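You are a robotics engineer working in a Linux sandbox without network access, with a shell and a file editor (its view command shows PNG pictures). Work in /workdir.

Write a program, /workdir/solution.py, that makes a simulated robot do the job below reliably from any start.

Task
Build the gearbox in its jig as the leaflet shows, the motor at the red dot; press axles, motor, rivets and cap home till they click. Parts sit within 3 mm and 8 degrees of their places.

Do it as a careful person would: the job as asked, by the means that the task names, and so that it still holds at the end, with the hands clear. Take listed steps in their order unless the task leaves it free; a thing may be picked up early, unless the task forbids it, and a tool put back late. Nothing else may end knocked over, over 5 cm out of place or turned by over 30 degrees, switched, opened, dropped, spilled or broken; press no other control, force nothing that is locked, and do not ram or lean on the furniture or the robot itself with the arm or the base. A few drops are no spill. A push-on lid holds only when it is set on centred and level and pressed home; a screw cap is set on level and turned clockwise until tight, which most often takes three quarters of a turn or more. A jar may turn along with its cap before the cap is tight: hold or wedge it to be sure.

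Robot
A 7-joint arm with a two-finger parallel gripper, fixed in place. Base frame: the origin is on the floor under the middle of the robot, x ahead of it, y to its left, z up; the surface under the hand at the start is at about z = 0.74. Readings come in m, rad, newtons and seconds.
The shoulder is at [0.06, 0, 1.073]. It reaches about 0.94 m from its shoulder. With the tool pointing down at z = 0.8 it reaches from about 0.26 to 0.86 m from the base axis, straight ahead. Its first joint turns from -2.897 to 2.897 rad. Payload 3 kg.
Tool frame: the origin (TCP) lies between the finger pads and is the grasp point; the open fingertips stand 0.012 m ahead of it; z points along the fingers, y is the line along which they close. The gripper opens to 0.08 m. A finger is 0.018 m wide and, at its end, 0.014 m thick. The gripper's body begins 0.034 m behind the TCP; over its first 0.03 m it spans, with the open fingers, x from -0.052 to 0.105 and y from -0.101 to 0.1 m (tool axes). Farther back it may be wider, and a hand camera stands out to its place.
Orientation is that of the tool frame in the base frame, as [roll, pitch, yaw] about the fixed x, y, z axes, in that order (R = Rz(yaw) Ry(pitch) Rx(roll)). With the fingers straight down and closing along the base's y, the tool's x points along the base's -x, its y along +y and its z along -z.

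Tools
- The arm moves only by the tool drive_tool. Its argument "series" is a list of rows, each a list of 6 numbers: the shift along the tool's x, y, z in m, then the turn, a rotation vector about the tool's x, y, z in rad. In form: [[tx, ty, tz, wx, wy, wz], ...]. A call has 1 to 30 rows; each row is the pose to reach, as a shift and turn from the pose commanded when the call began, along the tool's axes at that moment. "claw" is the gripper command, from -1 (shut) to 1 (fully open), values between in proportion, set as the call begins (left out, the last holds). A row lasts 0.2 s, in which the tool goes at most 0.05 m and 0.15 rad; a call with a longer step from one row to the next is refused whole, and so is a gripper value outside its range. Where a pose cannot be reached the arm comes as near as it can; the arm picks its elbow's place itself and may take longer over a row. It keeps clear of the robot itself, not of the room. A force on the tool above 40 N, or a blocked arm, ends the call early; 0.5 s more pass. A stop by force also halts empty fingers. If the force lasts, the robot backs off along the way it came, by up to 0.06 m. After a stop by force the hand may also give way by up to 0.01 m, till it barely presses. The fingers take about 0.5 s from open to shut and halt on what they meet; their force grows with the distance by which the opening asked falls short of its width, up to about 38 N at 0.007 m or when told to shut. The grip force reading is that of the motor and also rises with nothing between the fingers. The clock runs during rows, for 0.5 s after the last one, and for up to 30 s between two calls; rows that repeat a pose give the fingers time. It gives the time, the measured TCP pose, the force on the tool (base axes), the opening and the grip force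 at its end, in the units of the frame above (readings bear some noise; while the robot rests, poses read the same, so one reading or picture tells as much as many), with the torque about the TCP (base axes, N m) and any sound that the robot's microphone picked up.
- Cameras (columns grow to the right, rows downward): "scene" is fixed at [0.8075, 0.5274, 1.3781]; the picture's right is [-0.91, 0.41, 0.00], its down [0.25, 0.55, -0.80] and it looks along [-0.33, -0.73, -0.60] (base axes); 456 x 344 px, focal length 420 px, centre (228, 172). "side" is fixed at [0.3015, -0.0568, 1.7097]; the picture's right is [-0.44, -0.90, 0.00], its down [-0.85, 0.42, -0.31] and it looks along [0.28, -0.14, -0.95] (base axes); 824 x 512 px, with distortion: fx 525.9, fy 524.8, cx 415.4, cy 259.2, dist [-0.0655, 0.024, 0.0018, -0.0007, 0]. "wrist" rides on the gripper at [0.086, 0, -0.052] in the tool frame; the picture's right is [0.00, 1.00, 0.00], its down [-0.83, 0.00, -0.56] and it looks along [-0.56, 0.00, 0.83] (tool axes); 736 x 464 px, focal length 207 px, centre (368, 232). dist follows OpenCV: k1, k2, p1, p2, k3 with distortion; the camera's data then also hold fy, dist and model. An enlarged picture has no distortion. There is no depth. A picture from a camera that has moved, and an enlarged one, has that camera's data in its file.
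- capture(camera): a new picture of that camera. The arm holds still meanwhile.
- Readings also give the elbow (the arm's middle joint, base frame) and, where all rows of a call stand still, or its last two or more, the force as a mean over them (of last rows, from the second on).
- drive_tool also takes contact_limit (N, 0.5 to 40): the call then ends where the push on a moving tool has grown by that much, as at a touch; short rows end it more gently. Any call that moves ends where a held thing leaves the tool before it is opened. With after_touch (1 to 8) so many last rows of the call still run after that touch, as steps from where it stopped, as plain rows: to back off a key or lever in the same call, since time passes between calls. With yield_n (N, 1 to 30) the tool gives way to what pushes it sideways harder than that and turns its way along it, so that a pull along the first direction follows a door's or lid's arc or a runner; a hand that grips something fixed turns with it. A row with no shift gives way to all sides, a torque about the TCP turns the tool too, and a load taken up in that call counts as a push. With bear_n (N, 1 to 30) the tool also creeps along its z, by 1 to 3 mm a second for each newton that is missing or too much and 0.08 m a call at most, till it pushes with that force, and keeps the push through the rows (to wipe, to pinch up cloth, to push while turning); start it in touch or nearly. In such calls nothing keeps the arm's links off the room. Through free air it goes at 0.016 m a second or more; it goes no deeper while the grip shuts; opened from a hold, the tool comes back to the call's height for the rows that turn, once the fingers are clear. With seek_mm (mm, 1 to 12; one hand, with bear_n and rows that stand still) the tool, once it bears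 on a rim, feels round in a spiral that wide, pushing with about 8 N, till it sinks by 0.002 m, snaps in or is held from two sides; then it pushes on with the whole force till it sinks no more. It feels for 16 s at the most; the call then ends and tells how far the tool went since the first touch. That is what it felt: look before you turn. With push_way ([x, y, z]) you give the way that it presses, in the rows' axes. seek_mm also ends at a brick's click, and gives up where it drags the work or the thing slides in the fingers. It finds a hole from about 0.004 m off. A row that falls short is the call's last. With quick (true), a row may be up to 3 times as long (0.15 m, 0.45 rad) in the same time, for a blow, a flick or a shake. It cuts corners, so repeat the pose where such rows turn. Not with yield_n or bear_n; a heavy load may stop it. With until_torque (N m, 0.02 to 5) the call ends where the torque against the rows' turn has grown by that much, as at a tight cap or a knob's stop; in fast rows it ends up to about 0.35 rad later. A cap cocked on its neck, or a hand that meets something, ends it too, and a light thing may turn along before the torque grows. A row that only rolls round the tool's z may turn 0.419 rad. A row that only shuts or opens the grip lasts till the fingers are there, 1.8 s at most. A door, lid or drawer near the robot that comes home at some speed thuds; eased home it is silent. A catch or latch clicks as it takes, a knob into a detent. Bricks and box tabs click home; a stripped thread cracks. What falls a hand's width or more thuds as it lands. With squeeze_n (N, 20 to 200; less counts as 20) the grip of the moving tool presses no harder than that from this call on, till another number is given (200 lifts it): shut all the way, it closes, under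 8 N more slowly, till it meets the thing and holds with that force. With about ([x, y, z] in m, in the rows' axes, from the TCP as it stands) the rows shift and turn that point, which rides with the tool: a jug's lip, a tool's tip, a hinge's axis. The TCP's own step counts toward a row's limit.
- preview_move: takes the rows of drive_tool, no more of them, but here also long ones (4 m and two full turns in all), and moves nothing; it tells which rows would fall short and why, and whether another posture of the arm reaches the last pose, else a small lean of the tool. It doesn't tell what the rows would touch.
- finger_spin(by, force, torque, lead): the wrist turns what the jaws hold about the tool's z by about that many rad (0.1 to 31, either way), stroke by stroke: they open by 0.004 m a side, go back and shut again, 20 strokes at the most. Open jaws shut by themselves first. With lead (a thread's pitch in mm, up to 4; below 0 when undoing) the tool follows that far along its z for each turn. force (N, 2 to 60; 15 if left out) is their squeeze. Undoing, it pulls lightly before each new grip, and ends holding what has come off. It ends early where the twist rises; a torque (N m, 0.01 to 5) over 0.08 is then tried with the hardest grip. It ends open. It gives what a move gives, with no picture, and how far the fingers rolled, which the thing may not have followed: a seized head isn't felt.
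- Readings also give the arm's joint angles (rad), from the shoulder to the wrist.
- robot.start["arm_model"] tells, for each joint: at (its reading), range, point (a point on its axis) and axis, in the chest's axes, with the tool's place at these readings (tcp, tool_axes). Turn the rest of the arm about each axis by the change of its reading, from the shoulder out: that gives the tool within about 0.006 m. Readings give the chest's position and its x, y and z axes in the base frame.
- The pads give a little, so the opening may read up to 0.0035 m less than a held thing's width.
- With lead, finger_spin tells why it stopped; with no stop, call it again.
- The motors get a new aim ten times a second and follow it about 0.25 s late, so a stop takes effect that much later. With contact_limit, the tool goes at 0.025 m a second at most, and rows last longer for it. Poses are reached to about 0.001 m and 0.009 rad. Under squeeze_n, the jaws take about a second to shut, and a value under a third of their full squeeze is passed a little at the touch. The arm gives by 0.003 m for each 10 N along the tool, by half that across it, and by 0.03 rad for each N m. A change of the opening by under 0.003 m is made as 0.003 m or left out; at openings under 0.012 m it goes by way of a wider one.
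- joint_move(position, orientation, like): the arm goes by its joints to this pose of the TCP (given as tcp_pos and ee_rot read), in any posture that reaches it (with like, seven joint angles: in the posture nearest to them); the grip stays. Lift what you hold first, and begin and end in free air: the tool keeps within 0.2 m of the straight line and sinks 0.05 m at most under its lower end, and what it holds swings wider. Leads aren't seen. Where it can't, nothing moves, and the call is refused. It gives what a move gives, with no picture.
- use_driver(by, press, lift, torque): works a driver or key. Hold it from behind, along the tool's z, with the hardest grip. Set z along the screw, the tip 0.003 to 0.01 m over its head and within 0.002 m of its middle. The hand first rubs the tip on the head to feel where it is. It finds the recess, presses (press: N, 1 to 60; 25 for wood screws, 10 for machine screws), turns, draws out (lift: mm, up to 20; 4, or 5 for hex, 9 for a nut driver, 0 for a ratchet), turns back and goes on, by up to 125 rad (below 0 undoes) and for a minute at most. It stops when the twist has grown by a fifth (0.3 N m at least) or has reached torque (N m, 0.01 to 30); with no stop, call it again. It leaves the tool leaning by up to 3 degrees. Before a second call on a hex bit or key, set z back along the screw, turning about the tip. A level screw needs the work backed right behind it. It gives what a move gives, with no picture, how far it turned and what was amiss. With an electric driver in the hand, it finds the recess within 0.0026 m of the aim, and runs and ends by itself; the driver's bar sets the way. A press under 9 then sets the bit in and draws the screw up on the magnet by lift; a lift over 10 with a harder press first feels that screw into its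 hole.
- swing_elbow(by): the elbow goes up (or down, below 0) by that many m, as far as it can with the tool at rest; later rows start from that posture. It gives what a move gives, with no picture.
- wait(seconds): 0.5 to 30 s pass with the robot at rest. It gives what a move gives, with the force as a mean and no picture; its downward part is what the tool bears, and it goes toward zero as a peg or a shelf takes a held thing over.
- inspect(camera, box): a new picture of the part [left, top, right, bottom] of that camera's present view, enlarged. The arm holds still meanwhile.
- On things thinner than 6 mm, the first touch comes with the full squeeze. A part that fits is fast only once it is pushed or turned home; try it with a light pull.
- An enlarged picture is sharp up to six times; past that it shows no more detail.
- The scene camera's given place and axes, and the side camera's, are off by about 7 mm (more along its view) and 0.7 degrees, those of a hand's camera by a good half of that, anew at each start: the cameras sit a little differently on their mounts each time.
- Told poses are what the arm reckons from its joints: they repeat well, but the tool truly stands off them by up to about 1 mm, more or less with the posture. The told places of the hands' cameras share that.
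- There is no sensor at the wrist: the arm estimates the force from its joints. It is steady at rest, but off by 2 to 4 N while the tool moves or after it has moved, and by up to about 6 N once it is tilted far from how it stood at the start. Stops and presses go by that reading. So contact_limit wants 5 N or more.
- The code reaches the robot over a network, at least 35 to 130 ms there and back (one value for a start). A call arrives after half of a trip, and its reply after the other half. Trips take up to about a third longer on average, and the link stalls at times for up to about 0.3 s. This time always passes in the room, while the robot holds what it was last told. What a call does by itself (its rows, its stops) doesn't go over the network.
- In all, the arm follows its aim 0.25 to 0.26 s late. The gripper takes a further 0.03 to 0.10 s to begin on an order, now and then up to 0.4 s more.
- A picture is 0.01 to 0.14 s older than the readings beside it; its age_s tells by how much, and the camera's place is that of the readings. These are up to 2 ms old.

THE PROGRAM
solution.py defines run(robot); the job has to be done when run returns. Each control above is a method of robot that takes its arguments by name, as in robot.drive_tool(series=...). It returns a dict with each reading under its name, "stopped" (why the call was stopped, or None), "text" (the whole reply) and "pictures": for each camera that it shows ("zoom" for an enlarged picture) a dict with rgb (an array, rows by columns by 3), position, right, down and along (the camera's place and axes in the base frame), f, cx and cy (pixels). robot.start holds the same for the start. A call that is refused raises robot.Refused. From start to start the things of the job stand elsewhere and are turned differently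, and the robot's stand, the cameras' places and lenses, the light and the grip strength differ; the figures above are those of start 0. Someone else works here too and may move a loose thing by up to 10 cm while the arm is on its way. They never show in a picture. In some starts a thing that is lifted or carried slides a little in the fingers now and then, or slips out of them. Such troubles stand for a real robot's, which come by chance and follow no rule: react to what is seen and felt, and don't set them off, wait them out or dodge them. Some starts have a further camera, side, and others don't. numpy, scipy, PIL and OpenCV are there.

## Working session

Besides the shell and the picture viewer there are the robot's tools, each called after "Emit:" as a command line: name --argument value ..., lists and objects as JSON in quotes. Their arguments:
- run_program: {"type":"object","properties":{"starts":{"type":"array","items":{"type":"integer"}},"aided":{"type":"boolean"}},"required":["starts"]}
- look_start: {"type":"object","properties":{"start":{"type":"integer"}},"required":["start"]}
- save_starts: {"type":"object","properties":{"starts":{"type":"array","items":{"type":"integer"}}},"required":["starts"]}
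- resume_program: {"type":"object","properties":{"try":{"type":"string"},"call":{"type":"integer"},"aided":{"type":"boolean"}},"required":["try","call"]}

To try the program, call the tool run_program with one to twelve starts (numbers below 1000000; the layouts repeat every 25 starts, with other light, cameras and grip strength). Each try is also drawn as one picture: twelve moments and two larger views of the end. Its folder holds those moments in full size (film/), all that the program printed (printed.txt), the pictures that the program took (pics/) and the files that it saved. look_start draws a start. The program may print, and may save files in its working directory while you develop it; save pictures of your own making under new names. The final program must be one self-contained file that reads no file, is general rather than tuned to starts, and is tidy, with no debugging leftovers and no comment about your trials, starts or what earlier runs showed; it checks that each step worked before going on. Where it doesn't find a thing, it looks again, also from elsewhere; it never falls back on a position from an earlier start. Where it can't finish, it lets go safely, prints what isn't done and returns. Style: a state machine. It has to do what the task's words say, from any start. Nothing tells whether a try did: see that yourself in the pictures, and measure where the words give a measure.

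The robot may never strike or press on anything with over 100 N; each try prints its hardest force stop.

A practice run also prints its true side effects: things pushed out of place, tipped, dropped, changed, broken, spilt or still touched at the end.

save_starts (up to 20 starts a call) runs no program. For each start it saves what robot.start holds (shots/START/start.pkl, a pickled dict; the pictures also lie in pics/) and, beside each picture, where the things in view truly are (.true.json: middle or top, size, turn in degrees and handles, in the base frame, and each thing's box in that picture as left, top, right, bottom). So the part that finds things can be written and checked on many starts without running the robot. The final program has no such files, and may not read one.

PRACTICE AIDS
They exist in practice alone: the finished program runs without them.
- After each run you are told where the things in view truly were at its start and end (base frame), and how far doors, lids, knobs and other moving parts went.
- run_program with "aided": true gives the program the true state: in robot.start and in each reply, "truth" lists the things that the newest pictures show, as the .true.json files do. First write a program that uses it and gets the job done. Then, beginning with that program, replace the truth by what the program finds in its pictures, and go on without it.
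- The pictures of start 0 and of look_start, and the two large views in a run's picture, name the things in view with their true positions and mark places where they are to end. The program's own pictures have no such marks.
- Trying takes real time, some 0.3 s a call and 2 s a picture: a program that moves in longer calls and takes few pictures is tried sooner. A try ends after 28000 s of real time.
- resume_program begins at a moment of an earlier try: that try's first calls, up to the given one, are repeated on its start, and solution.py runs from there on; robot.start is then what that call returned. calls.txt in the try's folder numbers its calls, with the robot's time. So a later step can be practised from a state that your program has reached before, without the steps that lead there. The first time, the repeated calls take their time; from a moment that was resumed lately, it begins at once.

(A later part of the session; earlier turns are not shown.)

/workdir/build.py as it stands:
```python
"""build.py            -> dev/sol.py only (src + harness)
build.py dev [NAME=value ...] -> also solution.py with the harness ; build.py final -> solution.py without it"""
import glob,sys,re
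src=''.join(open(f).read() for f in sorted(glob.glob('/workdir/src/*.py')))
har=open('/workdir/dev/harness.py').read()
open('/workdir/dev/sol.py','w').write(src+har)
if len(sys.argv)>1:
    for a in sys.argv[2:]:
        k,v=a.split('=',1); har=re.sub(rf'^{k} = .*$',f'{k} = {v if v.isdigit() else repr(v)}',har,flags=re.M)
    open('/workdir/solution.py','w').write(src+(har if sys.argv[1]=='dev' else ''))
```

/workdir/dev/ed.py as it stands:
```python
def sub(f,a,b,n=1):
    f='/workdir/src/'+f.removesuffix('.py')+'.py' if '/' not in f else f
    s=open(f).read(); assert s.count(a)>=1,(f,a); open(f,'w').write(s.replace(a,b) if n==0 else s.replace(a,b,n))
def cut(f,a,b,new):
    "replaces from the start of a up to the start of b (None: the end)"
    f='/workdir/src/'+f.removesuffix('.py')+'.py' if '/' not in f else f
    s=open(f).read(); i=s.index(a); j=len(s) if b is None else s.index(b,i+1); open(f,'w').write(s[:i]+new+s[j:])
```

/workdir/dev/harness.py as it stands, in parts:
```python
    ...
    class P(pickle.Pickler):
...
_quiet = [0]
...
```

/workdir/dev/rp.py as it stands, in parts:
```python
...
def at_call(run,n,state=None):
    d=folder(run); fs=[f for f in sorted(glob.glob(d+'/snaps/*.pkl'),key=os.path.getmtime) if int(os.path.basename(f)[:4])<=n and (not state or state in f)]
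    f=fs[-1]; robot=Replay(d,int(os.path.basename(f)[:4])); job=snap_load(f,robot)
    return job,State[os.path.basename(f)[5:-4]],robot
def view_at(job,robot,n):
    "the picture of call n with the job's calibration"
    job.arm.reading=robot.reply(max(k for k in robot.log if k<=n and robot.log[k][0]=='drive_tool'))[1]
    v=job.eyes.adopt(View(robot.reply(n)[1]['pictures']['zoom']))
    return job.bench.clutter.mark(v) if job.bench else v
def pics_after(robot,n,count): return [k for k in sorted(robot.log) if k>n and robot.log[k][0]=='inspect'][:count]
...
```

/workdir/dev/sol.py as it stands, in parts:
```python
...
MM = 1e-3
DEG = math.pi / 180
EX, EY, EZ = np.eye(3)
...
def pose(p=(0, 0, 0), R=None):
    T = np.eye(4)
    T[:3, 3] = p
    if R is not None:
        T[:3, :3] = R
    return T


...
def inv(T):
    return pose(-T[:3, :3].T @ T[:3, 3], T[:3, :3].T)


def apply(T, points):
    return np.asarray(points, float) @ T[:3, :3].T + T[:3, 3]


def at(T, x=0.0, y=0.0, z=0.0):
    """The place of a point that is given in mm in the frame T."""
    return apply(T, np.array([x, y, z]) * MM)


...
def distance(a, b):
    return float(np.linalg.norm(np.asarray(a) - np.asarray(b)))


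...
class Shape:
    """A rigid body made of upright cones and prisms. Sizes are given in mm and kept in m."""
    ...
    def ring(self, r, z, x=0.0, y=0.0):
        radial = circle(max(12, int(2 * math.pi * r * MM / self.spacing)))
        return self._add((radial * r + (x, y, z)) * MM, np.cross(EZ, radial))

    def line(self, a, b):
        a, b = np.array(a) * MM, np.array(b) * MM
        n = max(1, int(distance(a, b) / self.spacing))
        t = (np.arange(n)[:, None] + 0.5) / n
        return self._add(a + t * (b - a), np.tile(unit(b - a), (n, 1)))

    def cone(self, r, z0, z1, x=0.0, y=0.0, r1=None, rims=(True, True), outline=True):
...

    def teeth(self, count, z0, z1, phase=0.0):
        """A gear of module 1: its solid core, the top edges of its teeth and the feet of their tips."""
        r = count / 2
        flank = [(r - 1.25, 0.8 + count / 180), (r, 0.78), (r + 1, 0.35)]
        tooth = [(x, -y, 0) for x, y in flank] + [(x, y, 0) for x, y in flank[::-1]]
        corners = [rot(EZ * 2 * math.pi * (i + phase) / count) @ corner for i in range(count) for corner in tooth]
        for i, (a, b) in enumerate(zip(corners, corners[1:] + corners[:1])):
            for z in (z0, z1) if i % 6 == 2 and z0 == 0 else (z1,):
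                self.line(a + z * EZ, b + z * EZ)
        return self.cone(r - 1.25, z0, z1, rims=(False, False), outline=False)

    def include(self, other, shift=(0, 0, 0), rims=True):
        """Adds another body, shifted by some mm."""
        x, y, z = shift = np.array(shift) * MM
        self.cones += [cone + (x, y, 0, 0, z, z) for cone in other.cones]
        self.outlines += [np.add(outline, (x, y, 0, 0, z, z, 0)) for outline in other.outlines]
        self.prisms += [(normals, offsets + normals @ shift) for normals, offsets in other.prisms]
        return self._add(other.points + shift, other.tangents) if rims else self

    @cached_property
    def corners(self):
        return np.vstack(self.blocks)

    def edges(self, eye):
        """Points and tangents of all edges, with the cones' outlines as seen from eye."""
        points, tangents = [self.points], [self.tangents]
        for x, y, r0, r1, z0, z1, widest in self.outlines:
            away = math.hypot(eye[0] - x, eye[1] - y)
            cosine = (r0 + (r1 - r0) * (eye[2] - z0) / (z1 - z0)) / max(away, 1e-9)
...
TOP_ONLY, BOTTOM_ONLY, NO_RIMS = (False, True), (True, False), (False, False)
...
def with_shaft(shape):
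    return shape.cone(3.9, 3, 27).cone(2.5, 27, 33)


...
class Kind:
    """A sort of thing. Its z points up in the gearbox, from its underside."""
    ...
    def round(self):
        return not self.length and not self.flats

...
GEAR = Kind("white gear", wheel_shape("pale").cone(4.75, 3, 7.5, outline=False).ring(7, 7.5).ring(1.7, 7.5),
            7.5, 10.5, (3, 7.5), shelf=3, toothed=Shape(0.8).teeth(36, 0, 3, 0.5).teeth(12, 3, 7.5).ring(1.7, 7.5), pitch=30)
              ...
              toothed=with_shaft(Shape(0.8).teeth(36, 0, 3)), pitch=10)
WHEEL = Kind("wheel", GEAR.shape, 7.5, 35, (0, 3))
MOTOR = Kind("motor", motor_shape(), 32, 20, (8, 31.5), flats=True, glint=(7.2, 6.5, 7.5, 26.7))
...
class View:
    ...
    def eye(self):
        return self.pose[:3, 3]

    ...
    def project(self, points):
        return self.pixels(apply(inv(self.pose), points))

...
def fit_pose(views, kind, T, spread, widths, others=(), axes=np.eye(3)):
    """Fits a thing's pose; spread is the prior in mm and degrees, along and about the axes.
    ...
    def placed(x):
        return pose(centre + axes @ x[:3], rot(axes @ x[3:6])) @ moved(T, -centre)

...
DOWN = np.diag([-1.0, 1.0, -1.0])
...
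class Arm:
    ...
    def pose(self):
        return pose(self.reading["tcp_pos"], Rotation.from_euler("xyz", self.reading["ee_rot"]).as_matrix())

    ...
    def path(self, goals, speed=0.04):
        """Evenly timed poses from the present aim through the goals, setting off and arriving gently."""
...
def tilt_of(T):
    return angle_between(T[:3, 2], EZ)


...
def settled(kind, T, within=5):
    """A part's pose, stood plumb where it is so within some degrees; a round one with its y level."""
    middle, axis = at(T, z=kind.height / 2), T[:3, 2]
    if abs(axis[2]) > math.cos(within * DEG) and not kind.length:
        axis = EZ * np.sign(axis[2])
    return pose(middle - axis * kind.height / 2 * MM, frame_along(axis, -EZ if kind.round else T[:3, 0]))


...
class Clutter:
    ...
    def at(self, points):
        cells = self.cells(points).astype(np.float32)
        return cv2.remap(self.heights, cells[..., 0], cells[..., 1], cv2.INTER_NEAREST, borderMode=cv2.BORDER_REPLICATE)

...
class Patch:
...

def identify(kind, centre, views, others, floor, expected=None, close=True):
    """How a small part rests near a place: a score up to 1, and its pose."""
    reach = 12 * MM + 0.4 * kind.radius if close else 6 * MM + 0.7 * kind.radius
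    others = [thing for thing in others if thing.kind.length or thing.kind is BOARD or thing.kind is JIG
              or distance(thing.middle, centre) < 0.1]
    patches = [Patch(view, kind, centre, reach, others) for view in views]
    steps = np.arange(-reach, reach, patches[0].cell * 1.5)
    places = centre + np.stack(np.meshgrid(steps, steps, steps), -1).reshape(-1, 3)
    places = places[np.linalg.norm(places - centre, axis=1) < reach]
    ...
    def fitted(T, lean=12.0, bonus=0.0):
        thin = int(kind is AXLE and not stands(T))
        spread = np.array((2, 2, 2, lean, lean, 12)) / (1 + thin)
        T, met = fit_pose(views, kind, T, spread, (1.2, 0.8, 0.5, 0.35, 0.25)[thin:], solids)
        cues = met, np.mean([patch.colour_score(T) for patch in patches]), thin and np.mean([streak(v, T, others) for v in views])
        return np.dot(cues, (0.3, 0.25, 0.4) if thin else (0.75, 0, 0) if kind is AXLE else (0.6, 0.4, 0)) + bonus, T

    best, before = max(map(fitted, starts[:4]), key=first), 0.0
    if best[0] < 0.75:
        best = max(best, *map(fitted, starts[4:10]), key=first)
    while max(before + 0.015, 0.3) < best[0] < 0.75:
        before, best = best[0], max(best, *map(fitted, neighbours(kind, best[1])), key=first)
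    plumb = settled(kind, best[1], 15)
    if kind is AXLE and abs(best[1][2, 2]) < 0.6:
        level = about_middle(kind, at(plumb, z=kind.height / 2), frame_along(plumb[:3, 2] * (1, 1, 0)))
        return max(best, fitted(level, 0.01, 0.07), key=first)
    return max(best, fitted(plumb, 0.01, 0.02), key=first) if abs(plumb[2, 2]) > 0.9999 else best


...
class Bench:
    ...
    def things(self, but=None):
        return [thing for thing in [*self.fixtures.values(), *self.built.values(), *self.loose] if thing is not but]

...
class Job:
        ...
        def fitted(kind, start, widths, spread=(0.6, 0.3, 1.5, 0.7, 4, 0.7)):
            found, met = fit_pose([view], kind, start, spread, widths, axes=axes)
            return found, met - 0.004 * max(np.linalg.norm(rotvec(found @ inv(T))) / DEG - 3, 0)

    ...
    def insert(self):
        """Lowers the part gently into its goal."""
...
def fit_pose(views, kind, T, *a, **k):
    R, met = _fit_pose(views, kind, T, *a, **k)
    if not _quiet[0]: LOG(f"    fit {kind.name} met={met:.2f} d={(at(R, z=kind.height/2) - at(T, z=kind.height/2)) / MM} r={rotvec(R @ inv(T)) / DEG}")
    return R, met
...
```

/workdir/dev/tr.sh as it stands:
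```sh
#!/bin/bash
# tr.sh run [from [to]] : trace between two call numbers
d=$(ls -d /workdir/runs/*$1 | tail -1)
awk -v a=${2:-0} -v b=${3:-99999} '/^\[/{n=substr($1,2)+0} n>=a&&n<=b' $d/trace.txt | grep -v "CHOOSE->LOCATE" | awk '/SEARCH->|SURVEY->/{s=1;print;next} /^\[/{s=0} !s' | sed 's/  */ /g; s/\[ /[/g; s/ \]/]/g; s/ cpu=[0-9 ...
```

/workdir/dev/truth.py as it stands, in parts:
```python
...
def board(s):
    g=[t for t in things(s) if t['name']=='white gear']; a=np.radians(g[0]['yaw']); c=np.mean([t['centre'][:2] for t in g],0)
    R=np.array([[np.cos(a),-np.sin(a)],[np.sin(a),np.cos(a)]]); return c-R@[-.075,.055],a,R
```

```bash
cd /workdir && grep -n "toothed" src/* dev/harness.py dev/fv.py | cut -c1-200; cd dev; cat > t120.py <<'E'
"redoes white gear LOCATEs"
from t29 import *
import multiprocessing as mp
def one(a):
    run,n=a
    try:
        job,st,robot=at_call(run,n,'LOCATE'); vs=[view_at(job,robot,k) for k in pics_after(robot,robot.n,2)]
    except Exception as e: return ''
    p=job.part; sol._quiet[0]+=1; sc,T=ib(p.kind,p.middle,vs,job.bench.things(p),job.bench.floor,p.pose)
    return f'{run[9:]}:{n} {sc:.2f} t{tilt_of(T)/DEG:.0f} low{(apply(T,p.kind.shape.corners)[:,2].min()-job.bench.floor)/MM:.1f}'
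L=[]
for d in sorted(glob.glob('/workdir/runs/04[1-7]*')+glob.glob('/workdir/runs/050*')):
    if not glob.glob(d+'/pics/*') or not os.path.exists(d+'/trace.txt'): continue
    for l in open(d+'/trace.txt'):
        m=re.match(r'\[(\d+)\] LOCATE->\w+ white gear b=\[(.*?)\] t(\d+)',l)
        if m:
            x,y,z=map(float,m[2].split())
            if not(abs(y-55)<4 and 15<z<20) and 'seat[' not in l: L.append((os.path.basename(d),int(m[1])))
if __name__=='__main__':
    with mp.Pool(2) as P: print('; '.join(P.map(one,L,1)))
E
time OMP_NUM_THREADS=1 python t120.py
```

```text
src/c_models.py:110:    toothed: Shape = None   # a gear's shape with its teeth
src/c_models.py:163:            7.5, 10.5, (3, 7.5), shelf=3, toothed=Shape(0.8).teeth(36, 0, 3, 0.5).teeth(12, 3, 7.5).ring(1.7, 7.5), pitch=30)
src/c_models.py:165:              toothed=with_shaft(Shape(0.8).teeth(36, 0, 3)), pitch=10)
src/d_view.py:216:                   0.01 if len(views) == 1 else 1e-6, 5 * DEG if kind.toothed else 1e-6]
src/d_view.py:222:        return [(v, kind.toothed or kind.shape, placed(x) @ flat_pose(0, 0, 0, x[7]), others,
src/i_bench.py:123:                near.include(step.kind.shape, np.add(step.seat, (0, 0, JIG_TOP)), rims=not step.kind.toothed)
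src/j_job.py:256:        pads, plain = pose(at(view.tool, z=6)), replace(kind, toothed=None, pitch=0)
307:185 0.73 t180 low1.5; 307:200 0.79 t0 low0.0; 309:297 0.67 t63 low10.7; 309:1857 0.52 t176 low22.1; 309:1879 0.62 t86 low11.1; 309:1896 0.84 t0 low0.5; 309:1934 0.38 t74 low5.0; 309:1956 0.63 t3 low33.9; 309:2093 0.80 t0 low0.1; 309:2216 -0.05 t96 low0.3; 309:2216 -0.05 t96 low0.3; 309:2225 0.02 t0 low-1.6; 309:313 0.80 t0 low0.6; 317:556 0.83 t0 low0.3; 317:568 -0.22 t67 low-1.7; 317:590 0.73 t0 low0.3; 317:610 0.79 t0 low0.4; 506:217 0.70 t0 low4.5; 506:239 0.75 t0 low4.7; 506:380 0.72 t0 low4.4; 506:402 0.70 t180 low0.5; 506:417 0.73 t180 low0.3; 506:432 0.15 t48 low15.3; 506:481 0.00 t90 low-2.5; 506:499 0.61 t142 low-0.5; 506:514 0.70 t180 low-0.1; 506:548 0.74 t0 low4.4; 506:560 0.75 t0 low4.7; 506:572 0.76 t0 low4.7; 506:584 0.75 t0 low4.6; 506:596 0.59 t174 low2.3; 506:614 0.71 t0 low4.6; 506:626 0.75 t0 low4.9; 506:638 0.75 t0 low5.0; 506:650 0.74 t0 low4.8; 506:662 0.71 t180 low0.2; 506:683 0.73 t0 low4.7; 506:695 0.73 t0 low4.9; 506:707 0.73 t0 low4.6; 506:719 0.73 t0 low4.4; 506:731 0.02 t0 low4.4; 506:749 0.71 t180 low0.8; 506:764 0.73 t0 low4.6; 506:786 0.74 t180 low0.7; 506:801 0.78 t18 low0.6; 506:824 0.00 t90 low9.0; 506:842 0.84 t0 low0.4; 512:319 0.85 t0 low0.2; 514:171 0.83 t31 low5.3; 514:186 0.90 t0 low-0.1
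real	4m25.354s
user	8m11.041s
sys	0m1.542s
```

```bash
cd /workdir/dev && sed -e 's/white gear b=/output gear b=/' -e "s/if not(abs(y-55)<4 and 15<z<20) and/if int(m[3])>20 and/" -e "s#glob.glob('/workdir/runs/04\[1-7\]\*')#glob.glob('/workdir/runs/04[1-7]*')+glob.glob('/workdir/runs/03[3-9]*')#" t120.py > t121.py; OMP_NUM_THREADS=1 python t121.py; cd /workdir && cat > /tmp/e1.py <<'E'
import sys; sys.path.insert(0,'/workdir/dev')
from ed import *
sub('b_shape','''    def teeth(self, count, z0, z1, phase=0.0):
        """A gear of module 1: its solid core, the top edges of its teeth and the feet of their tips."""''','''    def teeth(self, count, far, near, phase=0.0, feet=True):
        """A gear of module 1: its solid core, the edges of its teeth on the near face and their tips on the far one."""''')
sub('b_shape','''            for z in (z0, z1) if i % 6 == 2 and z0 == 0 else (z1,):
                self.line(a + z * EZ, b + z * EZ)
        return self.cone(r - 1.25, z0, z1, rims=(False, False), outline=False)''','''            for z in (far, near) if i % 6 == 2 and feet else (near,):
                self.line(a + z * EZ, b + z * EZ)
        return self.cone(r - 1.25, *sorted((far, near)), rims=(False, False), outline=False)''')
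sub('c_models','''    toothed: Shape = None   # a gear's shape with its teeth''','''    toothed: tuple = ()     # a gear's shape with its teeth, as seen from above and from below''')
sub('c_models','''            7.5, 10.5, (3, 7.5), shelf=3, toothed=Shape(0.8).teeth(36, 0, 3, 0.5).teeth(12, 3, 7.5).ring(1.7, 7.5), pitch=30)''',
'''            7.5, 10.5, (3, 7.5), shelf=3, pitch=30,
            toothed=(Shape(0.8).teeth(36, 0, 3, 0.5).teeth(12, 3, 7.5, feet=False).ring(1.7, 7.5),
                     Shape(0.8).teeth(36, 3, 0, 0.5).ring(1.7, 0)))''')
sub('c_models','''shelf=3,
              toothed=with_shaft(Shape(0.8).teeth(36, 0, 3)), pitch=10)''','''shelf=3, pitch=10,
              toothed=(with_shaft(Shape(0.8).teeth(36, 0, 3)), with_shaft(Shape(0.8).teeth(36, 3, 0))))''')
sub('c_models','''    @cached_property
    def radius(self):''','''    def seen_from(self, eye):
        return self.toothed[int(eye[2] < 0)] if self.toothed else self.shape

    @cached_property
    def radius(self):''')
sub('d_view','''        return [(v, kind.toothed or kind.shape, placed(x)''','''        return [(v, kind.seen_from(apply(inv(T), v.eye)), placed(x)''')
sub('j_job','toothed=None','toothed=()')
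sub('h_find','''    plumb = settled(kind, best[1], 15)
''','''    if kind is GEAR:
        best = max(best, fitted(best[1] @ pose(EZ * kind.shelf * MM, DOWN)), key=first)
    plumb = settled(kind, best[1], 15)
''')
E
python /tmp/e1.py && python build.py && grep -n "^DOWN" src/* && cd dev && OMP_NUM_THREADS=1 python t121.py;  OMP_NUM_THREADS=1 python t120.py
```

```text
501:235 0.73 t21 low5.6
src/e_arm.py:3:DOWN = np.diag([-1.0, 1.0, -1.0])
501:235 0.73 t21 low5.6
307:185 0.73 t0 low6.0; 307:200 0.79 t0 low0.0; 309:297 0.78 t117 low10.8; 309:1857 0.57 t177 low22.1; 309:1879 0.49 t180 low22.0; 309:1896 0.84 t0 low0.5; 309:1934 0.34 t42 low21.7; 309:1956 0.64 t177 low30.1; 309:2093 0.80 t0 low0.1; 309:2216 -0.10 t85 low2.6; 309:2216 -0.10 t85 low2.6; 309:2225 0.02 t0 low-1.6; 309:313 0.80 t0 low0.6; 317:556 0.83 t0 low0.3; 317:568 -0.22 t64 low-3.1; 317:590 0.73 t0 low0.3; 317:610 0.79 t0 low0.4; 506:217 0.83 t180 low-0.0; 506:239 0.89 t180 low0.2; 506:380 0.86 t180 low-0.1; 506:402 0.80 t180 low0.4; 506:417 0.85 t180 low0.2; 506:432 0.18 t132 low13.6; 506:481 0.00 t90 low-2.5; 506:499 0.70 t38 low-0.3; 506:514 0.83 t180 low-0.2; 506:548 0.88 t180 low-0.1; 506:560 0.88 t180 low0.2; 506:572 0.89 t180 low0.2; 506:584 0.89 t180 low0.1; 506:596 0.57 t180 low5.6; 506:614 0.82 t180 low0.1; 506:626 0.89 t180 low0.4; 506:638 0.89 t180 low0.5; 506:650 0.87 t180 low0.3; 506:662 0.75 t180 low0.5; 506:683 0.86 t180 low0.2; 506:695 0.86 t180 low0.4; 506:707 0.86 t180 low0.1; 506:719 0.86 t180 low-0.1; 506:731 0.02 t0 low4.4; 506:749 0.81 t180 low0.7; 506:764 0.86 t180 low0.2; 506:786 0.86 t180 low0.6; 506:801 0.78 t18 low0.6; 506:824 0.00 t90 low9.0; 506:842 0.84 t0 low0.4; 512:319 0.85 t0 low0.2; 514:171 0.83 t31 low5.3; 514:186 0.90 t0 low-0.1
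```

```bash
cd /workdir/dev && cat > t122.py <<'E'
from t29 import *
ims=[]
for run,n in (('043_start307',185),('042_start309',297),('050_start506',499)):
    job,st,robot=at_call(run,n,'LOCATE'); vs=[view_at(job,robot,k) for k in pics_after(robot,robot.n,2)]
    p=job.part; sol._quiet[0]+=1; sc,T=ib(p.kind,p.middle,vs,job.bench.things(p),job.bench.floor,p.pose)
    for TT in (T,T@pose(EZ*3*MM,DOWN)):
        T2,met=fit_pose(vs,GEAR,TT,(2,2,2,12,12,12),(1.2,.8,.5,.35,.25),[t.solid for t in job.bench.things(p)])
        print(run,n,f'met {met:.2f} t{tilt_of(T2)/DEG:.0f}',np.round(apply(inv(job.bench.board.pose),at(T2,z=1.5))/MM,1))
    for v in vs:
        c=v.project(at(T,z=3)); r=int(v.f*1.3*p.kind.radius/distance(v.eye,p.middle))
        ims.append(cv2.resize(cv2.getRectSubPix(v.rgb[:,:,::-1].copy(),(2*r,2*r),tuple(map(float,c))),(260,260)))
cv2.imwrite('/workdir/m.png',np.hstack(ims))
E
ls -d ../runs/*start307 ../runs/*start309; python t122.py
```

```text
../runs/042_start309
../runs/043_start307
../runs/043_start309
../runs/044_start309
043_start307 185 met 0.78 t0 [-101.2   42.5    7.4]
043_start307 185 met 0.76 t180 [-101.2   42.5    7.5]
042_start309 297 met 0.67 t0 [ 7.9 21.4  8.2]
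042_start309 297 met 0.79 t180 [ 7.9 21.4  8.2]
050_start506 499 met 0.79 t38 [-205.6  -11.9   12.6]
050_start506 499 met 0.74 t142 [-205.6  -11.9   12.6]
```

View /workdir/m.png

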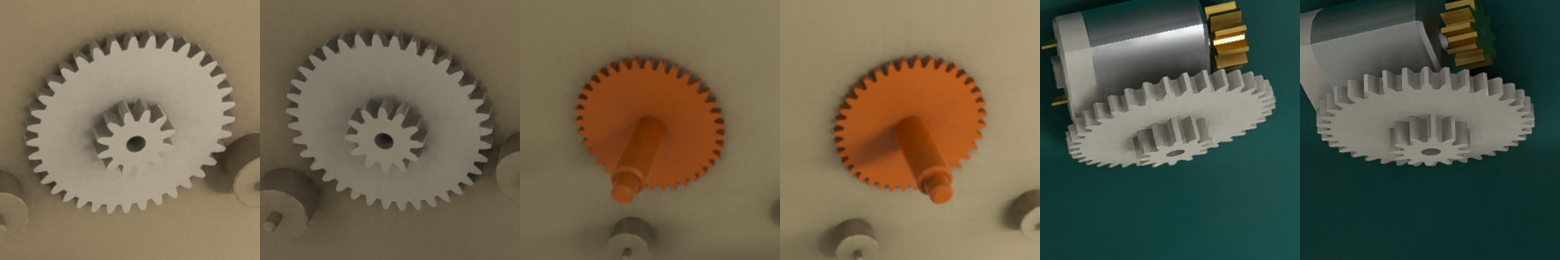

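```bash
cd /workdir/dev && cat > t123.py <<'E'
from t29 import *
import multiprocessing as mp
PIN=replace(GEAR,toothed=(Shape(0.8).teeth(12,3,7.5,feet=False),)*2)
def one(a):
    run,n=a
    try:
        job,st,robot=at_call(run,n,'LOCATE'); vs=[view_at(job,robot,k) for k in pics_after(robot,robot.n,2)]
    except Exception as e: return ''
    p=job.part; sol._quiet[0]+=1; sc,T=ib(p.kind,p.middle,vs,job.bench.things(p),job.bench.floor,p.pose)
    if sc<0.55: return ''
    up=apply(inv(T),vs[0].eye)[2]>0; F=T@pose(EZ*3*MM,DOWN); U,D=(T,F) if up else (F,T); so=[t.solid for t in job.bench.things(p)]
    m=[fit_pose(vs,GEAR,X,(2,2,2,12,12,12),(1.2,.8,.5,.35,.25),so)[1] for X in (U,D)]
    pin=fit_pose(vs,PIN,U,(.2,.2,.2,.3,.3,.3),(.5,.35,.25),so)[1]
    return f'{run[9:]}:{n} {"U" if up else "D"}{tilt_of(T)/DEG:.0f} {m[0]-m[1]:+.2f} p{pin:.2f}'
L=[]
for d in sorted(glob.glob('/workdir/runs/04[137]*')+glob.glob('/workdir/runs/050*')):
    if not glob.glob(d+'/pics/*') or not os.path.exists(d+'/trace.txt'): continue
    k=0
    for l in open(d+'/trace.txt'):
        m=re.match(r'\[(\d+)\] LOCATE->\w+ white gear b=\[(.*?)\] t(\d+)',l)
        if m:
            x,y,z=map(float,m[2].split()); peg=abs(y-55)<4 and 15<z<20; k+=peg
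            if (not peg or k==1) and not 560<int(m[1])<740: L.append((os.path.basename(d),int(m[1])))
if __name__=='__main__':
    with mp.Pool(2) as P: print('; '.join(filter(None,P.map(one,L,1))))
E
time OMP_NUM_THREADS=1 python t123.py
```

```text
multiprocessing.pool.RemoteTraceback: 
"""
Traceback (most recent call last):
  File "/workdir/dev/t123.py", line 9, in one
    p=job.part; sol._quiet[0]+=1; sc,T=ib(p.kind,p.middle,vs,job.bench.things(p),job.bench.floor,p.pose)
                                       ~~^^^^^^^^^^^^^^^^^^^^^^^^^^^^^^^^^^^^^^^^^^^^^^^^^^^^^^^^^^^^^^^
  File "/workdir/dev/sol.py", line 2849, in identify
    _quiet[0] += 1; s, T = _identify(kind, centre, *a, **k); _quiet[0] -= 1
                           ~~~~~~~~~^^^^^^^^^^^^^^^^^^^^^^^
  File "/workdir/dev/sol.py", line 1545, in identify
    steps = np.arange(-reach, reach, patches[0].cell * 1.5)
                                     ~~~~~~~^^^
IndexError: list index out of range
"""

The above exception was the direct cause of the following exception:

Traceback (most recent call last):
  File "/workdir/dev/t123.py", line 25, in <module>
    with mp.Pool(2) as P: print('; '.join(filter(None,P.map(one,L,1))))
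                                                      ~~~~~^^^^^^^^^
IndexError: list index out of range

real	6m47.156s
user	12m43.773s
sys	0m2.331s
```

```bash
cd /workdir/dev && sed -i -e "s/    except Exception as e: return ''/    except Exception as e: return ''\n    if len(vs)<2: return ''/" -e "s/if (not peg or k==1) and not 560<int(m\[1\])<740:/if (not peg or k==1 and int(d[-1])%2==0) and not 560<int(m[1])<740 and int(m[1])<1000:/" -e "s/with mp.Pool(2) as P: print(.*/with mp.Pool(2) as P:\n        print(len(L))\n        for r in P.imap(one,L): print(r,end='; ',flush=True)/" t123.py && OMP_NUM_THREADS=1 timeout 240 python t123.py
```

```text
37
306:152 U0 +0.03 p0.91; 312:149 U0 +0.02 p0.64; 314:146 U0 +0.02 p0.89; 316:152 U0 +0.04 p0.95; 307:185 U0 +0.02 p0.73; 307:200 U0 +0.02 p0.81; 309:297 D117 -0.17 p0.26; 310:207 U0 +0.03 p0.87; 318:162 D180 -0.01 p0.76; 400:162 U0 +0.03 p0.91; 402:148 U0 +0.04 p0.93; 408:189 U0 +0.04 p0.95; 422:150 D180 -0.02 p0.72; 424:201 U0 +0.03 p0.92; 506:183 U0 +0.04 p0.96; 506:217 D180 -0.21 p0.04; 506:239 D180 -0.22 p0.03; 506:380 D180 -0.22 p0.05; 506:402 D180 -0.19 p0.03; 506:417 D180 -0.22 p0.04; ; ; 506:499 U38 +0.05 p0.81; 506:514 D180 -0.20 p0.04; 506:548 D180 -0.22 p0.04; 506:560 D180 -0.22 p0.04; 506:749 D180 -0.19 p0.04; 506:764 D180 -0.22 p0.04; 506:786 D180 -0.21 p0.04; 506:801 U18 +0.03 p0.93; ; 506:842 U0 +0.02 p0.88; 512:262 U0 +0.02 p0.89; 512:319 U0 +0.03 p0.91; 514:134 U0 +0.03 p0.89; 514:171 U31 +0.01 p0.87; 514:186 U0 +0.03 p0.94; 
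```

```bash
cd /workdir && cat > /tmp/e1.py <<'E'
import sys; sys.path.insert(0,'/workdir/dev')
from ed import *
sub('c_models','''WHEEL = Kind(''','''PINION = replace(GEAR, toothed=(Shape(0.8).teeth(12, 3, 7.5, feet=False).cone(19, 0, 3, rims=NO_RIMS, outline=False),) * 2)
WHEEL = Kind(''')
sub('h_find','''    if kind is GEAR:
        best = max(best, fitted(best[1] @ pose(EZ * kind.shelf * MM, DOWN)), key=first)
''','''    if kind is GEAR:
        best = fitted(by_its_pinion(best[1], views, solids))
''')
sub('h_find','''def identify(kind,''','''def by_its_pinion(T, views, solids):
    """A white gear's pose, turned over if need be: its wheel looks alike from both sides, and may hide the pinion."""
    ways = T, T @ pose(EZ * GEAR.shelf * MM, DOWN)
    shown = [fit_pose(views, PINION, way, (0.3,) * 6, (0.5, 0.35, 0.25), solids)[1] or 0.42 for way in ways]
    return ways[int(shown[1] > shown[0] + 0.07)]


def identify(kind,''')
E
python /tmp/e1.py && python build.py && cd dev && sed -i -e "s/^    up=apply.*/    return f'{run[9:]}:{n} {sc:.2f} t{tilt_of(T)\/DEG:.0f}'/" t123.py && OMP_NUM_THREADS=1 timeout 240 python t123.py
```

```text
37
306:152 0.83 t0; 312:149 0.68 t0; 314:146 0.82 t0; 316:152 0.82 t0; 307:185 0.73 t0; 307:200 0.79 t0; 309:297 0.78 t117; 310:207 0.81 t0; 318:162 0.79 t0; 400:162 0.81 t0; 402:148 0.82 t0; 408:189 0.85 t0; 422:150 0.76 t0; 424:201 0.82 t0; 506:183 0.83 t0; 506:217 0.83 t180; 506:239 0.89 t180; 506:380 0.85 t180; 506:402 0.80 t180; 506:417 0.85 t180; ; ; 506:499 0.70 t38; 506:514 0.83 t180; 506:548 0.88 t180; 506:560 0.88 t180; 506:749 0.81 t180; 506:764 0.86 t180; 506:786 0.86 t180; 506:801 0.78 t18; ; 506:842 0.84 t0; 512:262 0.84 t0; 512:319 0.85 t0; 514:134 0.83 t0; 514:171 0.83 t31; 514:186 0.90 t0; 
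```

```bash
cd /workdir && W=150 dev/tr.sh 050_start506 417 500 | grep -v "^ *#" | head -40; W=600 dev/tr.sh 050_start506 443 444
```

```text
[417] LOCATE->PLAN white gear b=[-435.86 -277.58 4.06] t180 t=832
 identify white gear score=0.73 d=[0.3 0.46 -1.11] tilt=180
[421] PLAN->PICK white gear b=[-435.86 -277.58 4.06] t180 goal=upright cost=15.7 w=35.0 rough=False tilt 52->51 lift=46.5 mid=[-7.42 -0. 10.53] t=832
[421] PICK->CARRY white gear b=[-435.86 -277.58 4.06] t180 gap=35.2 t=856
 fit white gear met=0.87 d=[0.02 -0.04 0.13] r=[0.03 -0.04 0.12]
[428] CARRY->INSERT white gear b=[-435.86 -277.58 4.06] t180 t=862
[429] INSERT->RELEASE white gear b=[-435.86 -277.58 4.06] t180 t=864
[430] RELEASE->LOCATE white gear b=[-559.87 -278.62 47.69] t77 t=867
[432] LOCATE->SEARCH white gear b=[-559.87 -278.62 47.69] t77 t=894
 identify white gear score=0.15 d=[0.48 -14.98 -15.92] tilt=48
[443] SEARCH->CHOOSE white gear b=[-559.87 -278.62 47.69] t77 plate[93 -137 11]; output gear[24 55 29].89; white gear[-25 55 18].71; roller[124 72 12]
[461] LOCATE->PLAN white gear b=[-25.06 54.43 18.4] t0 t=937
 identify white gear score=0.81 d=[-0.16 0.46 -0.01] tilt=0
[465] PLAN->PICK white gear b=[-25.06 54.43 18.4] t0 goal=seat cost=0.6 w=10.5 rough=False tilt 0->0 lift=20.0 mid=[0. 0. 12.05] t=937
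[465] PICK->CARRY white gear b=[-25.06 54.43 18.4] t0 gap=10.0 t=952
 fit white gear met=0.97 d=[0.09 -0. 0.04] r=[0.03 -0.13 -0.06]
[472] CARRY->ALIGN white gear b=[-25.06 54.43 18.4] t0 t=956
[473] ALIGN->INSERT white gear b=[-305.21 -99.19 58.63] t0 seat[0.91 36.79 0.19] t=959
 register met=0.77 d=[0.15 -0.47 -0.11] r=0.22
 hand 0.89 0.54 0.89 0.89 d=[0. 0.03 0.21] r=[-0.05 0.12 -0.01] met=0.89
[476] INSERT->RELEASE white gear b=[-305.21 -99.19 58.63] t0 seat[0.91 36.79 0.19] t=962
[477] RELEASE->CHECK white gear b=[-304.89 -99.51 41.71] t0 seat[0.6 19.87 0.32] t=964
[479] CHECK->CHOOSE white gear b=[-305.06 -100.08 21.84] t0 seat[0. 0. 0.] t=964
 register met=0.77 d=[0.15 -0.57 -0.06] r=0.35
 fit white gear met=0.97 d=[-0.15 0.15 0.09] r=[0.04 -0.05 -0.01]
 fit white gear met=0.96 d=[-0.19 0.11 -2.34] r=[0.06 -0.03 -0.01]
 fit white gear met=0.43 d=[-0.02 -0.21 -2.37] r=[2.12 0.99 -0.]
 fit white gear met=0.38 d=[-0.14 -0.08 -0.53] r=[0.62 -1.43 0.03]
 fit white gear met=0.34 d=[0.03 -0.07 0.52] r=[-1.65 -0.21 -0.04]
 fit white gear met=0.32 d=[-0.13 0.15 -0.15] r=[0.16 2.55 0.02]
 fit white gear met=0.34 d=[-0.14 0.26 0.2] r=[0.4 2.62 0.04]
 fit white gear met=0.38 d=[0.01 0.06 1.19] r=[0.12 -0.8 -0.]
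 fit white gear met=0.39 d=[0.02 0.07 -0.12] r=[-1.36 0.05 0.01]
[481] LOCATE->SEARCH white gear b=[-167.86 -508.11 16.51] t90 t=964
[481] SEARCH->CHOOSE white gear b=[-167.86 -508.11 16.51] t90 plate[93 -137 11]; output gear[24 55 29].89; roller[124 72 12].99; cap[-44 -320 5].99; r
[499] LOCATE->PLAN white gear b=[-205.15 -13.2 11.13] t142 t=1004
 identify white gear score=0.61 d=[1.75 -0.21 -1.48] tilt=142
[443] SEARCH->CHOOSE white gear b=[-559.87 -278.62 47.69] t77 plate[93 -137 11]; output gear[24 55 29].89; white gear[-25 55 18].71; roller[124 72 12].99; cap[-44 -320 5].99; red sleeve[-120 19 15].99; yellow sleeve[150 -199 6].97; blue sleeve[-139 -178 4].99; motor[-201 -24 9].72; rivet[66 -79 11].69; rivet[-32 -133 5].58; rivet[-234 46 5]; rivet[123 67 9]; white gear[-168 -508 17].14; white gear[-198 -517 18].12 fix=[3.12 2.17 2.11][0.5 0.41 -0.41] t=925
```

```bash
cd /workdir
ls runs/050_start512/snaps | grep 0880; python build.py dev STOP_AFTER=1000 RESUME=/workdir/runs/050_start512/snaps/0880_PLAN.pkl; grep -n "STOP_AFTER" dev/harness.py; df -h /workdir | tail -1
```

```text
0880_PLAN.pkl
0880_SHOVE.pkl
120:STOP_AFTER = 99
132:            if job.bench and len(job.bench.built) >= STOP_AFTER and state is State.CHOOSE: state = State.FINISH
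/dev/vda        252G   17G   65G  21% /
```

Emit:
resume_program --try "050_start512" --call 880

```text
start 512: the program ran to its end; ended at 2391 s after 470 calls; force stops 0; side effects: none; picture: runs/051_start512/film.png
truly, at the start (base frame, m): grey gear case middle [0.449, -0.096, 0.757], turned 165.0 degrees; white gear middle [0.775, -0.002, 0.758], turned -90.0 degrees; white gear middle [0.775, -0.052, 0.758], turned -90.0 degrees; white gear middle [0.775, -0.102, 0.758], turned -90.0 degrees; orange output gear middle [0.775, -0.152, 0.77], turned -90.0 degrees; long red sleeve middle [0.673, -0.325, 0.748], turned 163.0 degrees; middle yellow sleeve middle [0.818, -0.194, 0.745], turned 92.0 degrees; short blue sleeve middle [0.549, -0.12, 0.744], turned -145.0 degrees; blue top plate middle [0.574, -0.241, 0.75], turned -95.0 degrees; black feed roller middle [0.708, -0.21, 0.752], turned -124.0 degrees; small motor middle [0.728, 0.017, 0.754], turned 49.0 degrees; black push rivet middle [0.718, -0.351, 0.745], turned -167.0 degrees; black push rivet middle [0.639, -0.081, 0.751], turned -97.0 degrees; black push rivet middle [0.511, -0.283, 0.745], turned 75.0 degrees; green shaft cap middle [0.571, -0.074, 0.744], turned -26.0 degrees; plate rest middle [0.574, -0.241, 0.744], turned -95.0 degrees
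truly, at the end (base frame, m): grey gear case middle [0.62, 0.148, 0.765], turned -90.0 degrees; white gear middle [0.62, 0.178, 0.762], turned -45.0 degrees; white gear middle [0.62, 0.154, 0.766], turned -37.0 degrees; white gear middle [0.621, 0.13, 0.77], turned -31.0 degrees; orange output gear middle [0.621, 0.106, 0.786], turned -30.0 degrees; long red sleeve middle [0.62, 0.178, 0.773], turned -75.0 degrees; middle yellow sleeve middle [0.62, 0.154, 0.775], turned 132.0 degrees; blue top plate middle [0.621, 0.148, 0.783], turned -90.0 degrees; black feed roller middle [0.621, 0.106, 0.791], turned -109.0 degrees; steel axle middle [0.62, 0.13, 0.769], turned -45.0 degrees; small motor middle [0.62, 0.201, 0.772], turned -90.0 degrees; black push rivet middle [0.641, 0.087, 0.784], turned -14.0 degrees; black push rivet middle [0.641, 0.208, 0.784], turned 151.0 degrees; black push rivet middle [0.599, 0.087, 0.784], turned -98.0 degrees; black push rivet middle [0.599, 0.208, 0.784], turned 13.0 degrees; green shaft cap middle [0.621, 0.106, 0.802], turned 4.0 degrees
The gearbox is built.
built 20 cpu 99 MB 282 {'SEARCH': 4, 'LOCATE': 19, 'PICK': 21, 'PRESS': 5}
```

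```bash
cd /workdir; python dev/an.py 051 | cut -c1-520; python build.py dev INJECT=35
```

```text
== 051_start512 shove4.1,33/33 SHOVE880>SEARCH SEARCH885 
906 plate: L906(.85 t19) shove3.1,33/33 SHOVE910>SEARCH SEARCH914 
937 rivet: L937(.64 t90) noplan 
942 plate: L942(.85 t8) upright9.2,8/1 L958(.87 t0) seat1.2,0/0 
978 rivet: L978(.78 t90) lying9.5,0/0 L993(.73 t90) holder8.1,50/40 CARRY1004>SEARCH SEARCH1006 L1027(.78 t90) seat9.1,45/45 x C(0.0 1.4 0.4) home0.7,0/0 P14 * L1077(.65 t90) lying12.5,4/4 L1092(.77 t90) seat5.8,50/40 CARRY1103>SEARCH SEARCH1105 L1124(.79 t90) lying13.6,0/0 L1139(.76 t90) seat5.8,50/40 C(0.2 1.6 0.7) home0.7,0/0 P18 * L1175(.83 t90) lying9.5,0/0 L1190(.78 t90) lying13.5,0/0 L1205(.77 t90) seat5.4,50/40 C(0.0 1.4 0.1) home0.7,0/0 P14 * L1239(.77 t90) lying13.3,30/30 L1255(.80 t90) lying13.5,0/0 L127
1307 roller: L1307(.78 t0) seat0.0,0/0 
1327 cap: L1327(.91 t0) seat0.2,0/0 P7 *
```

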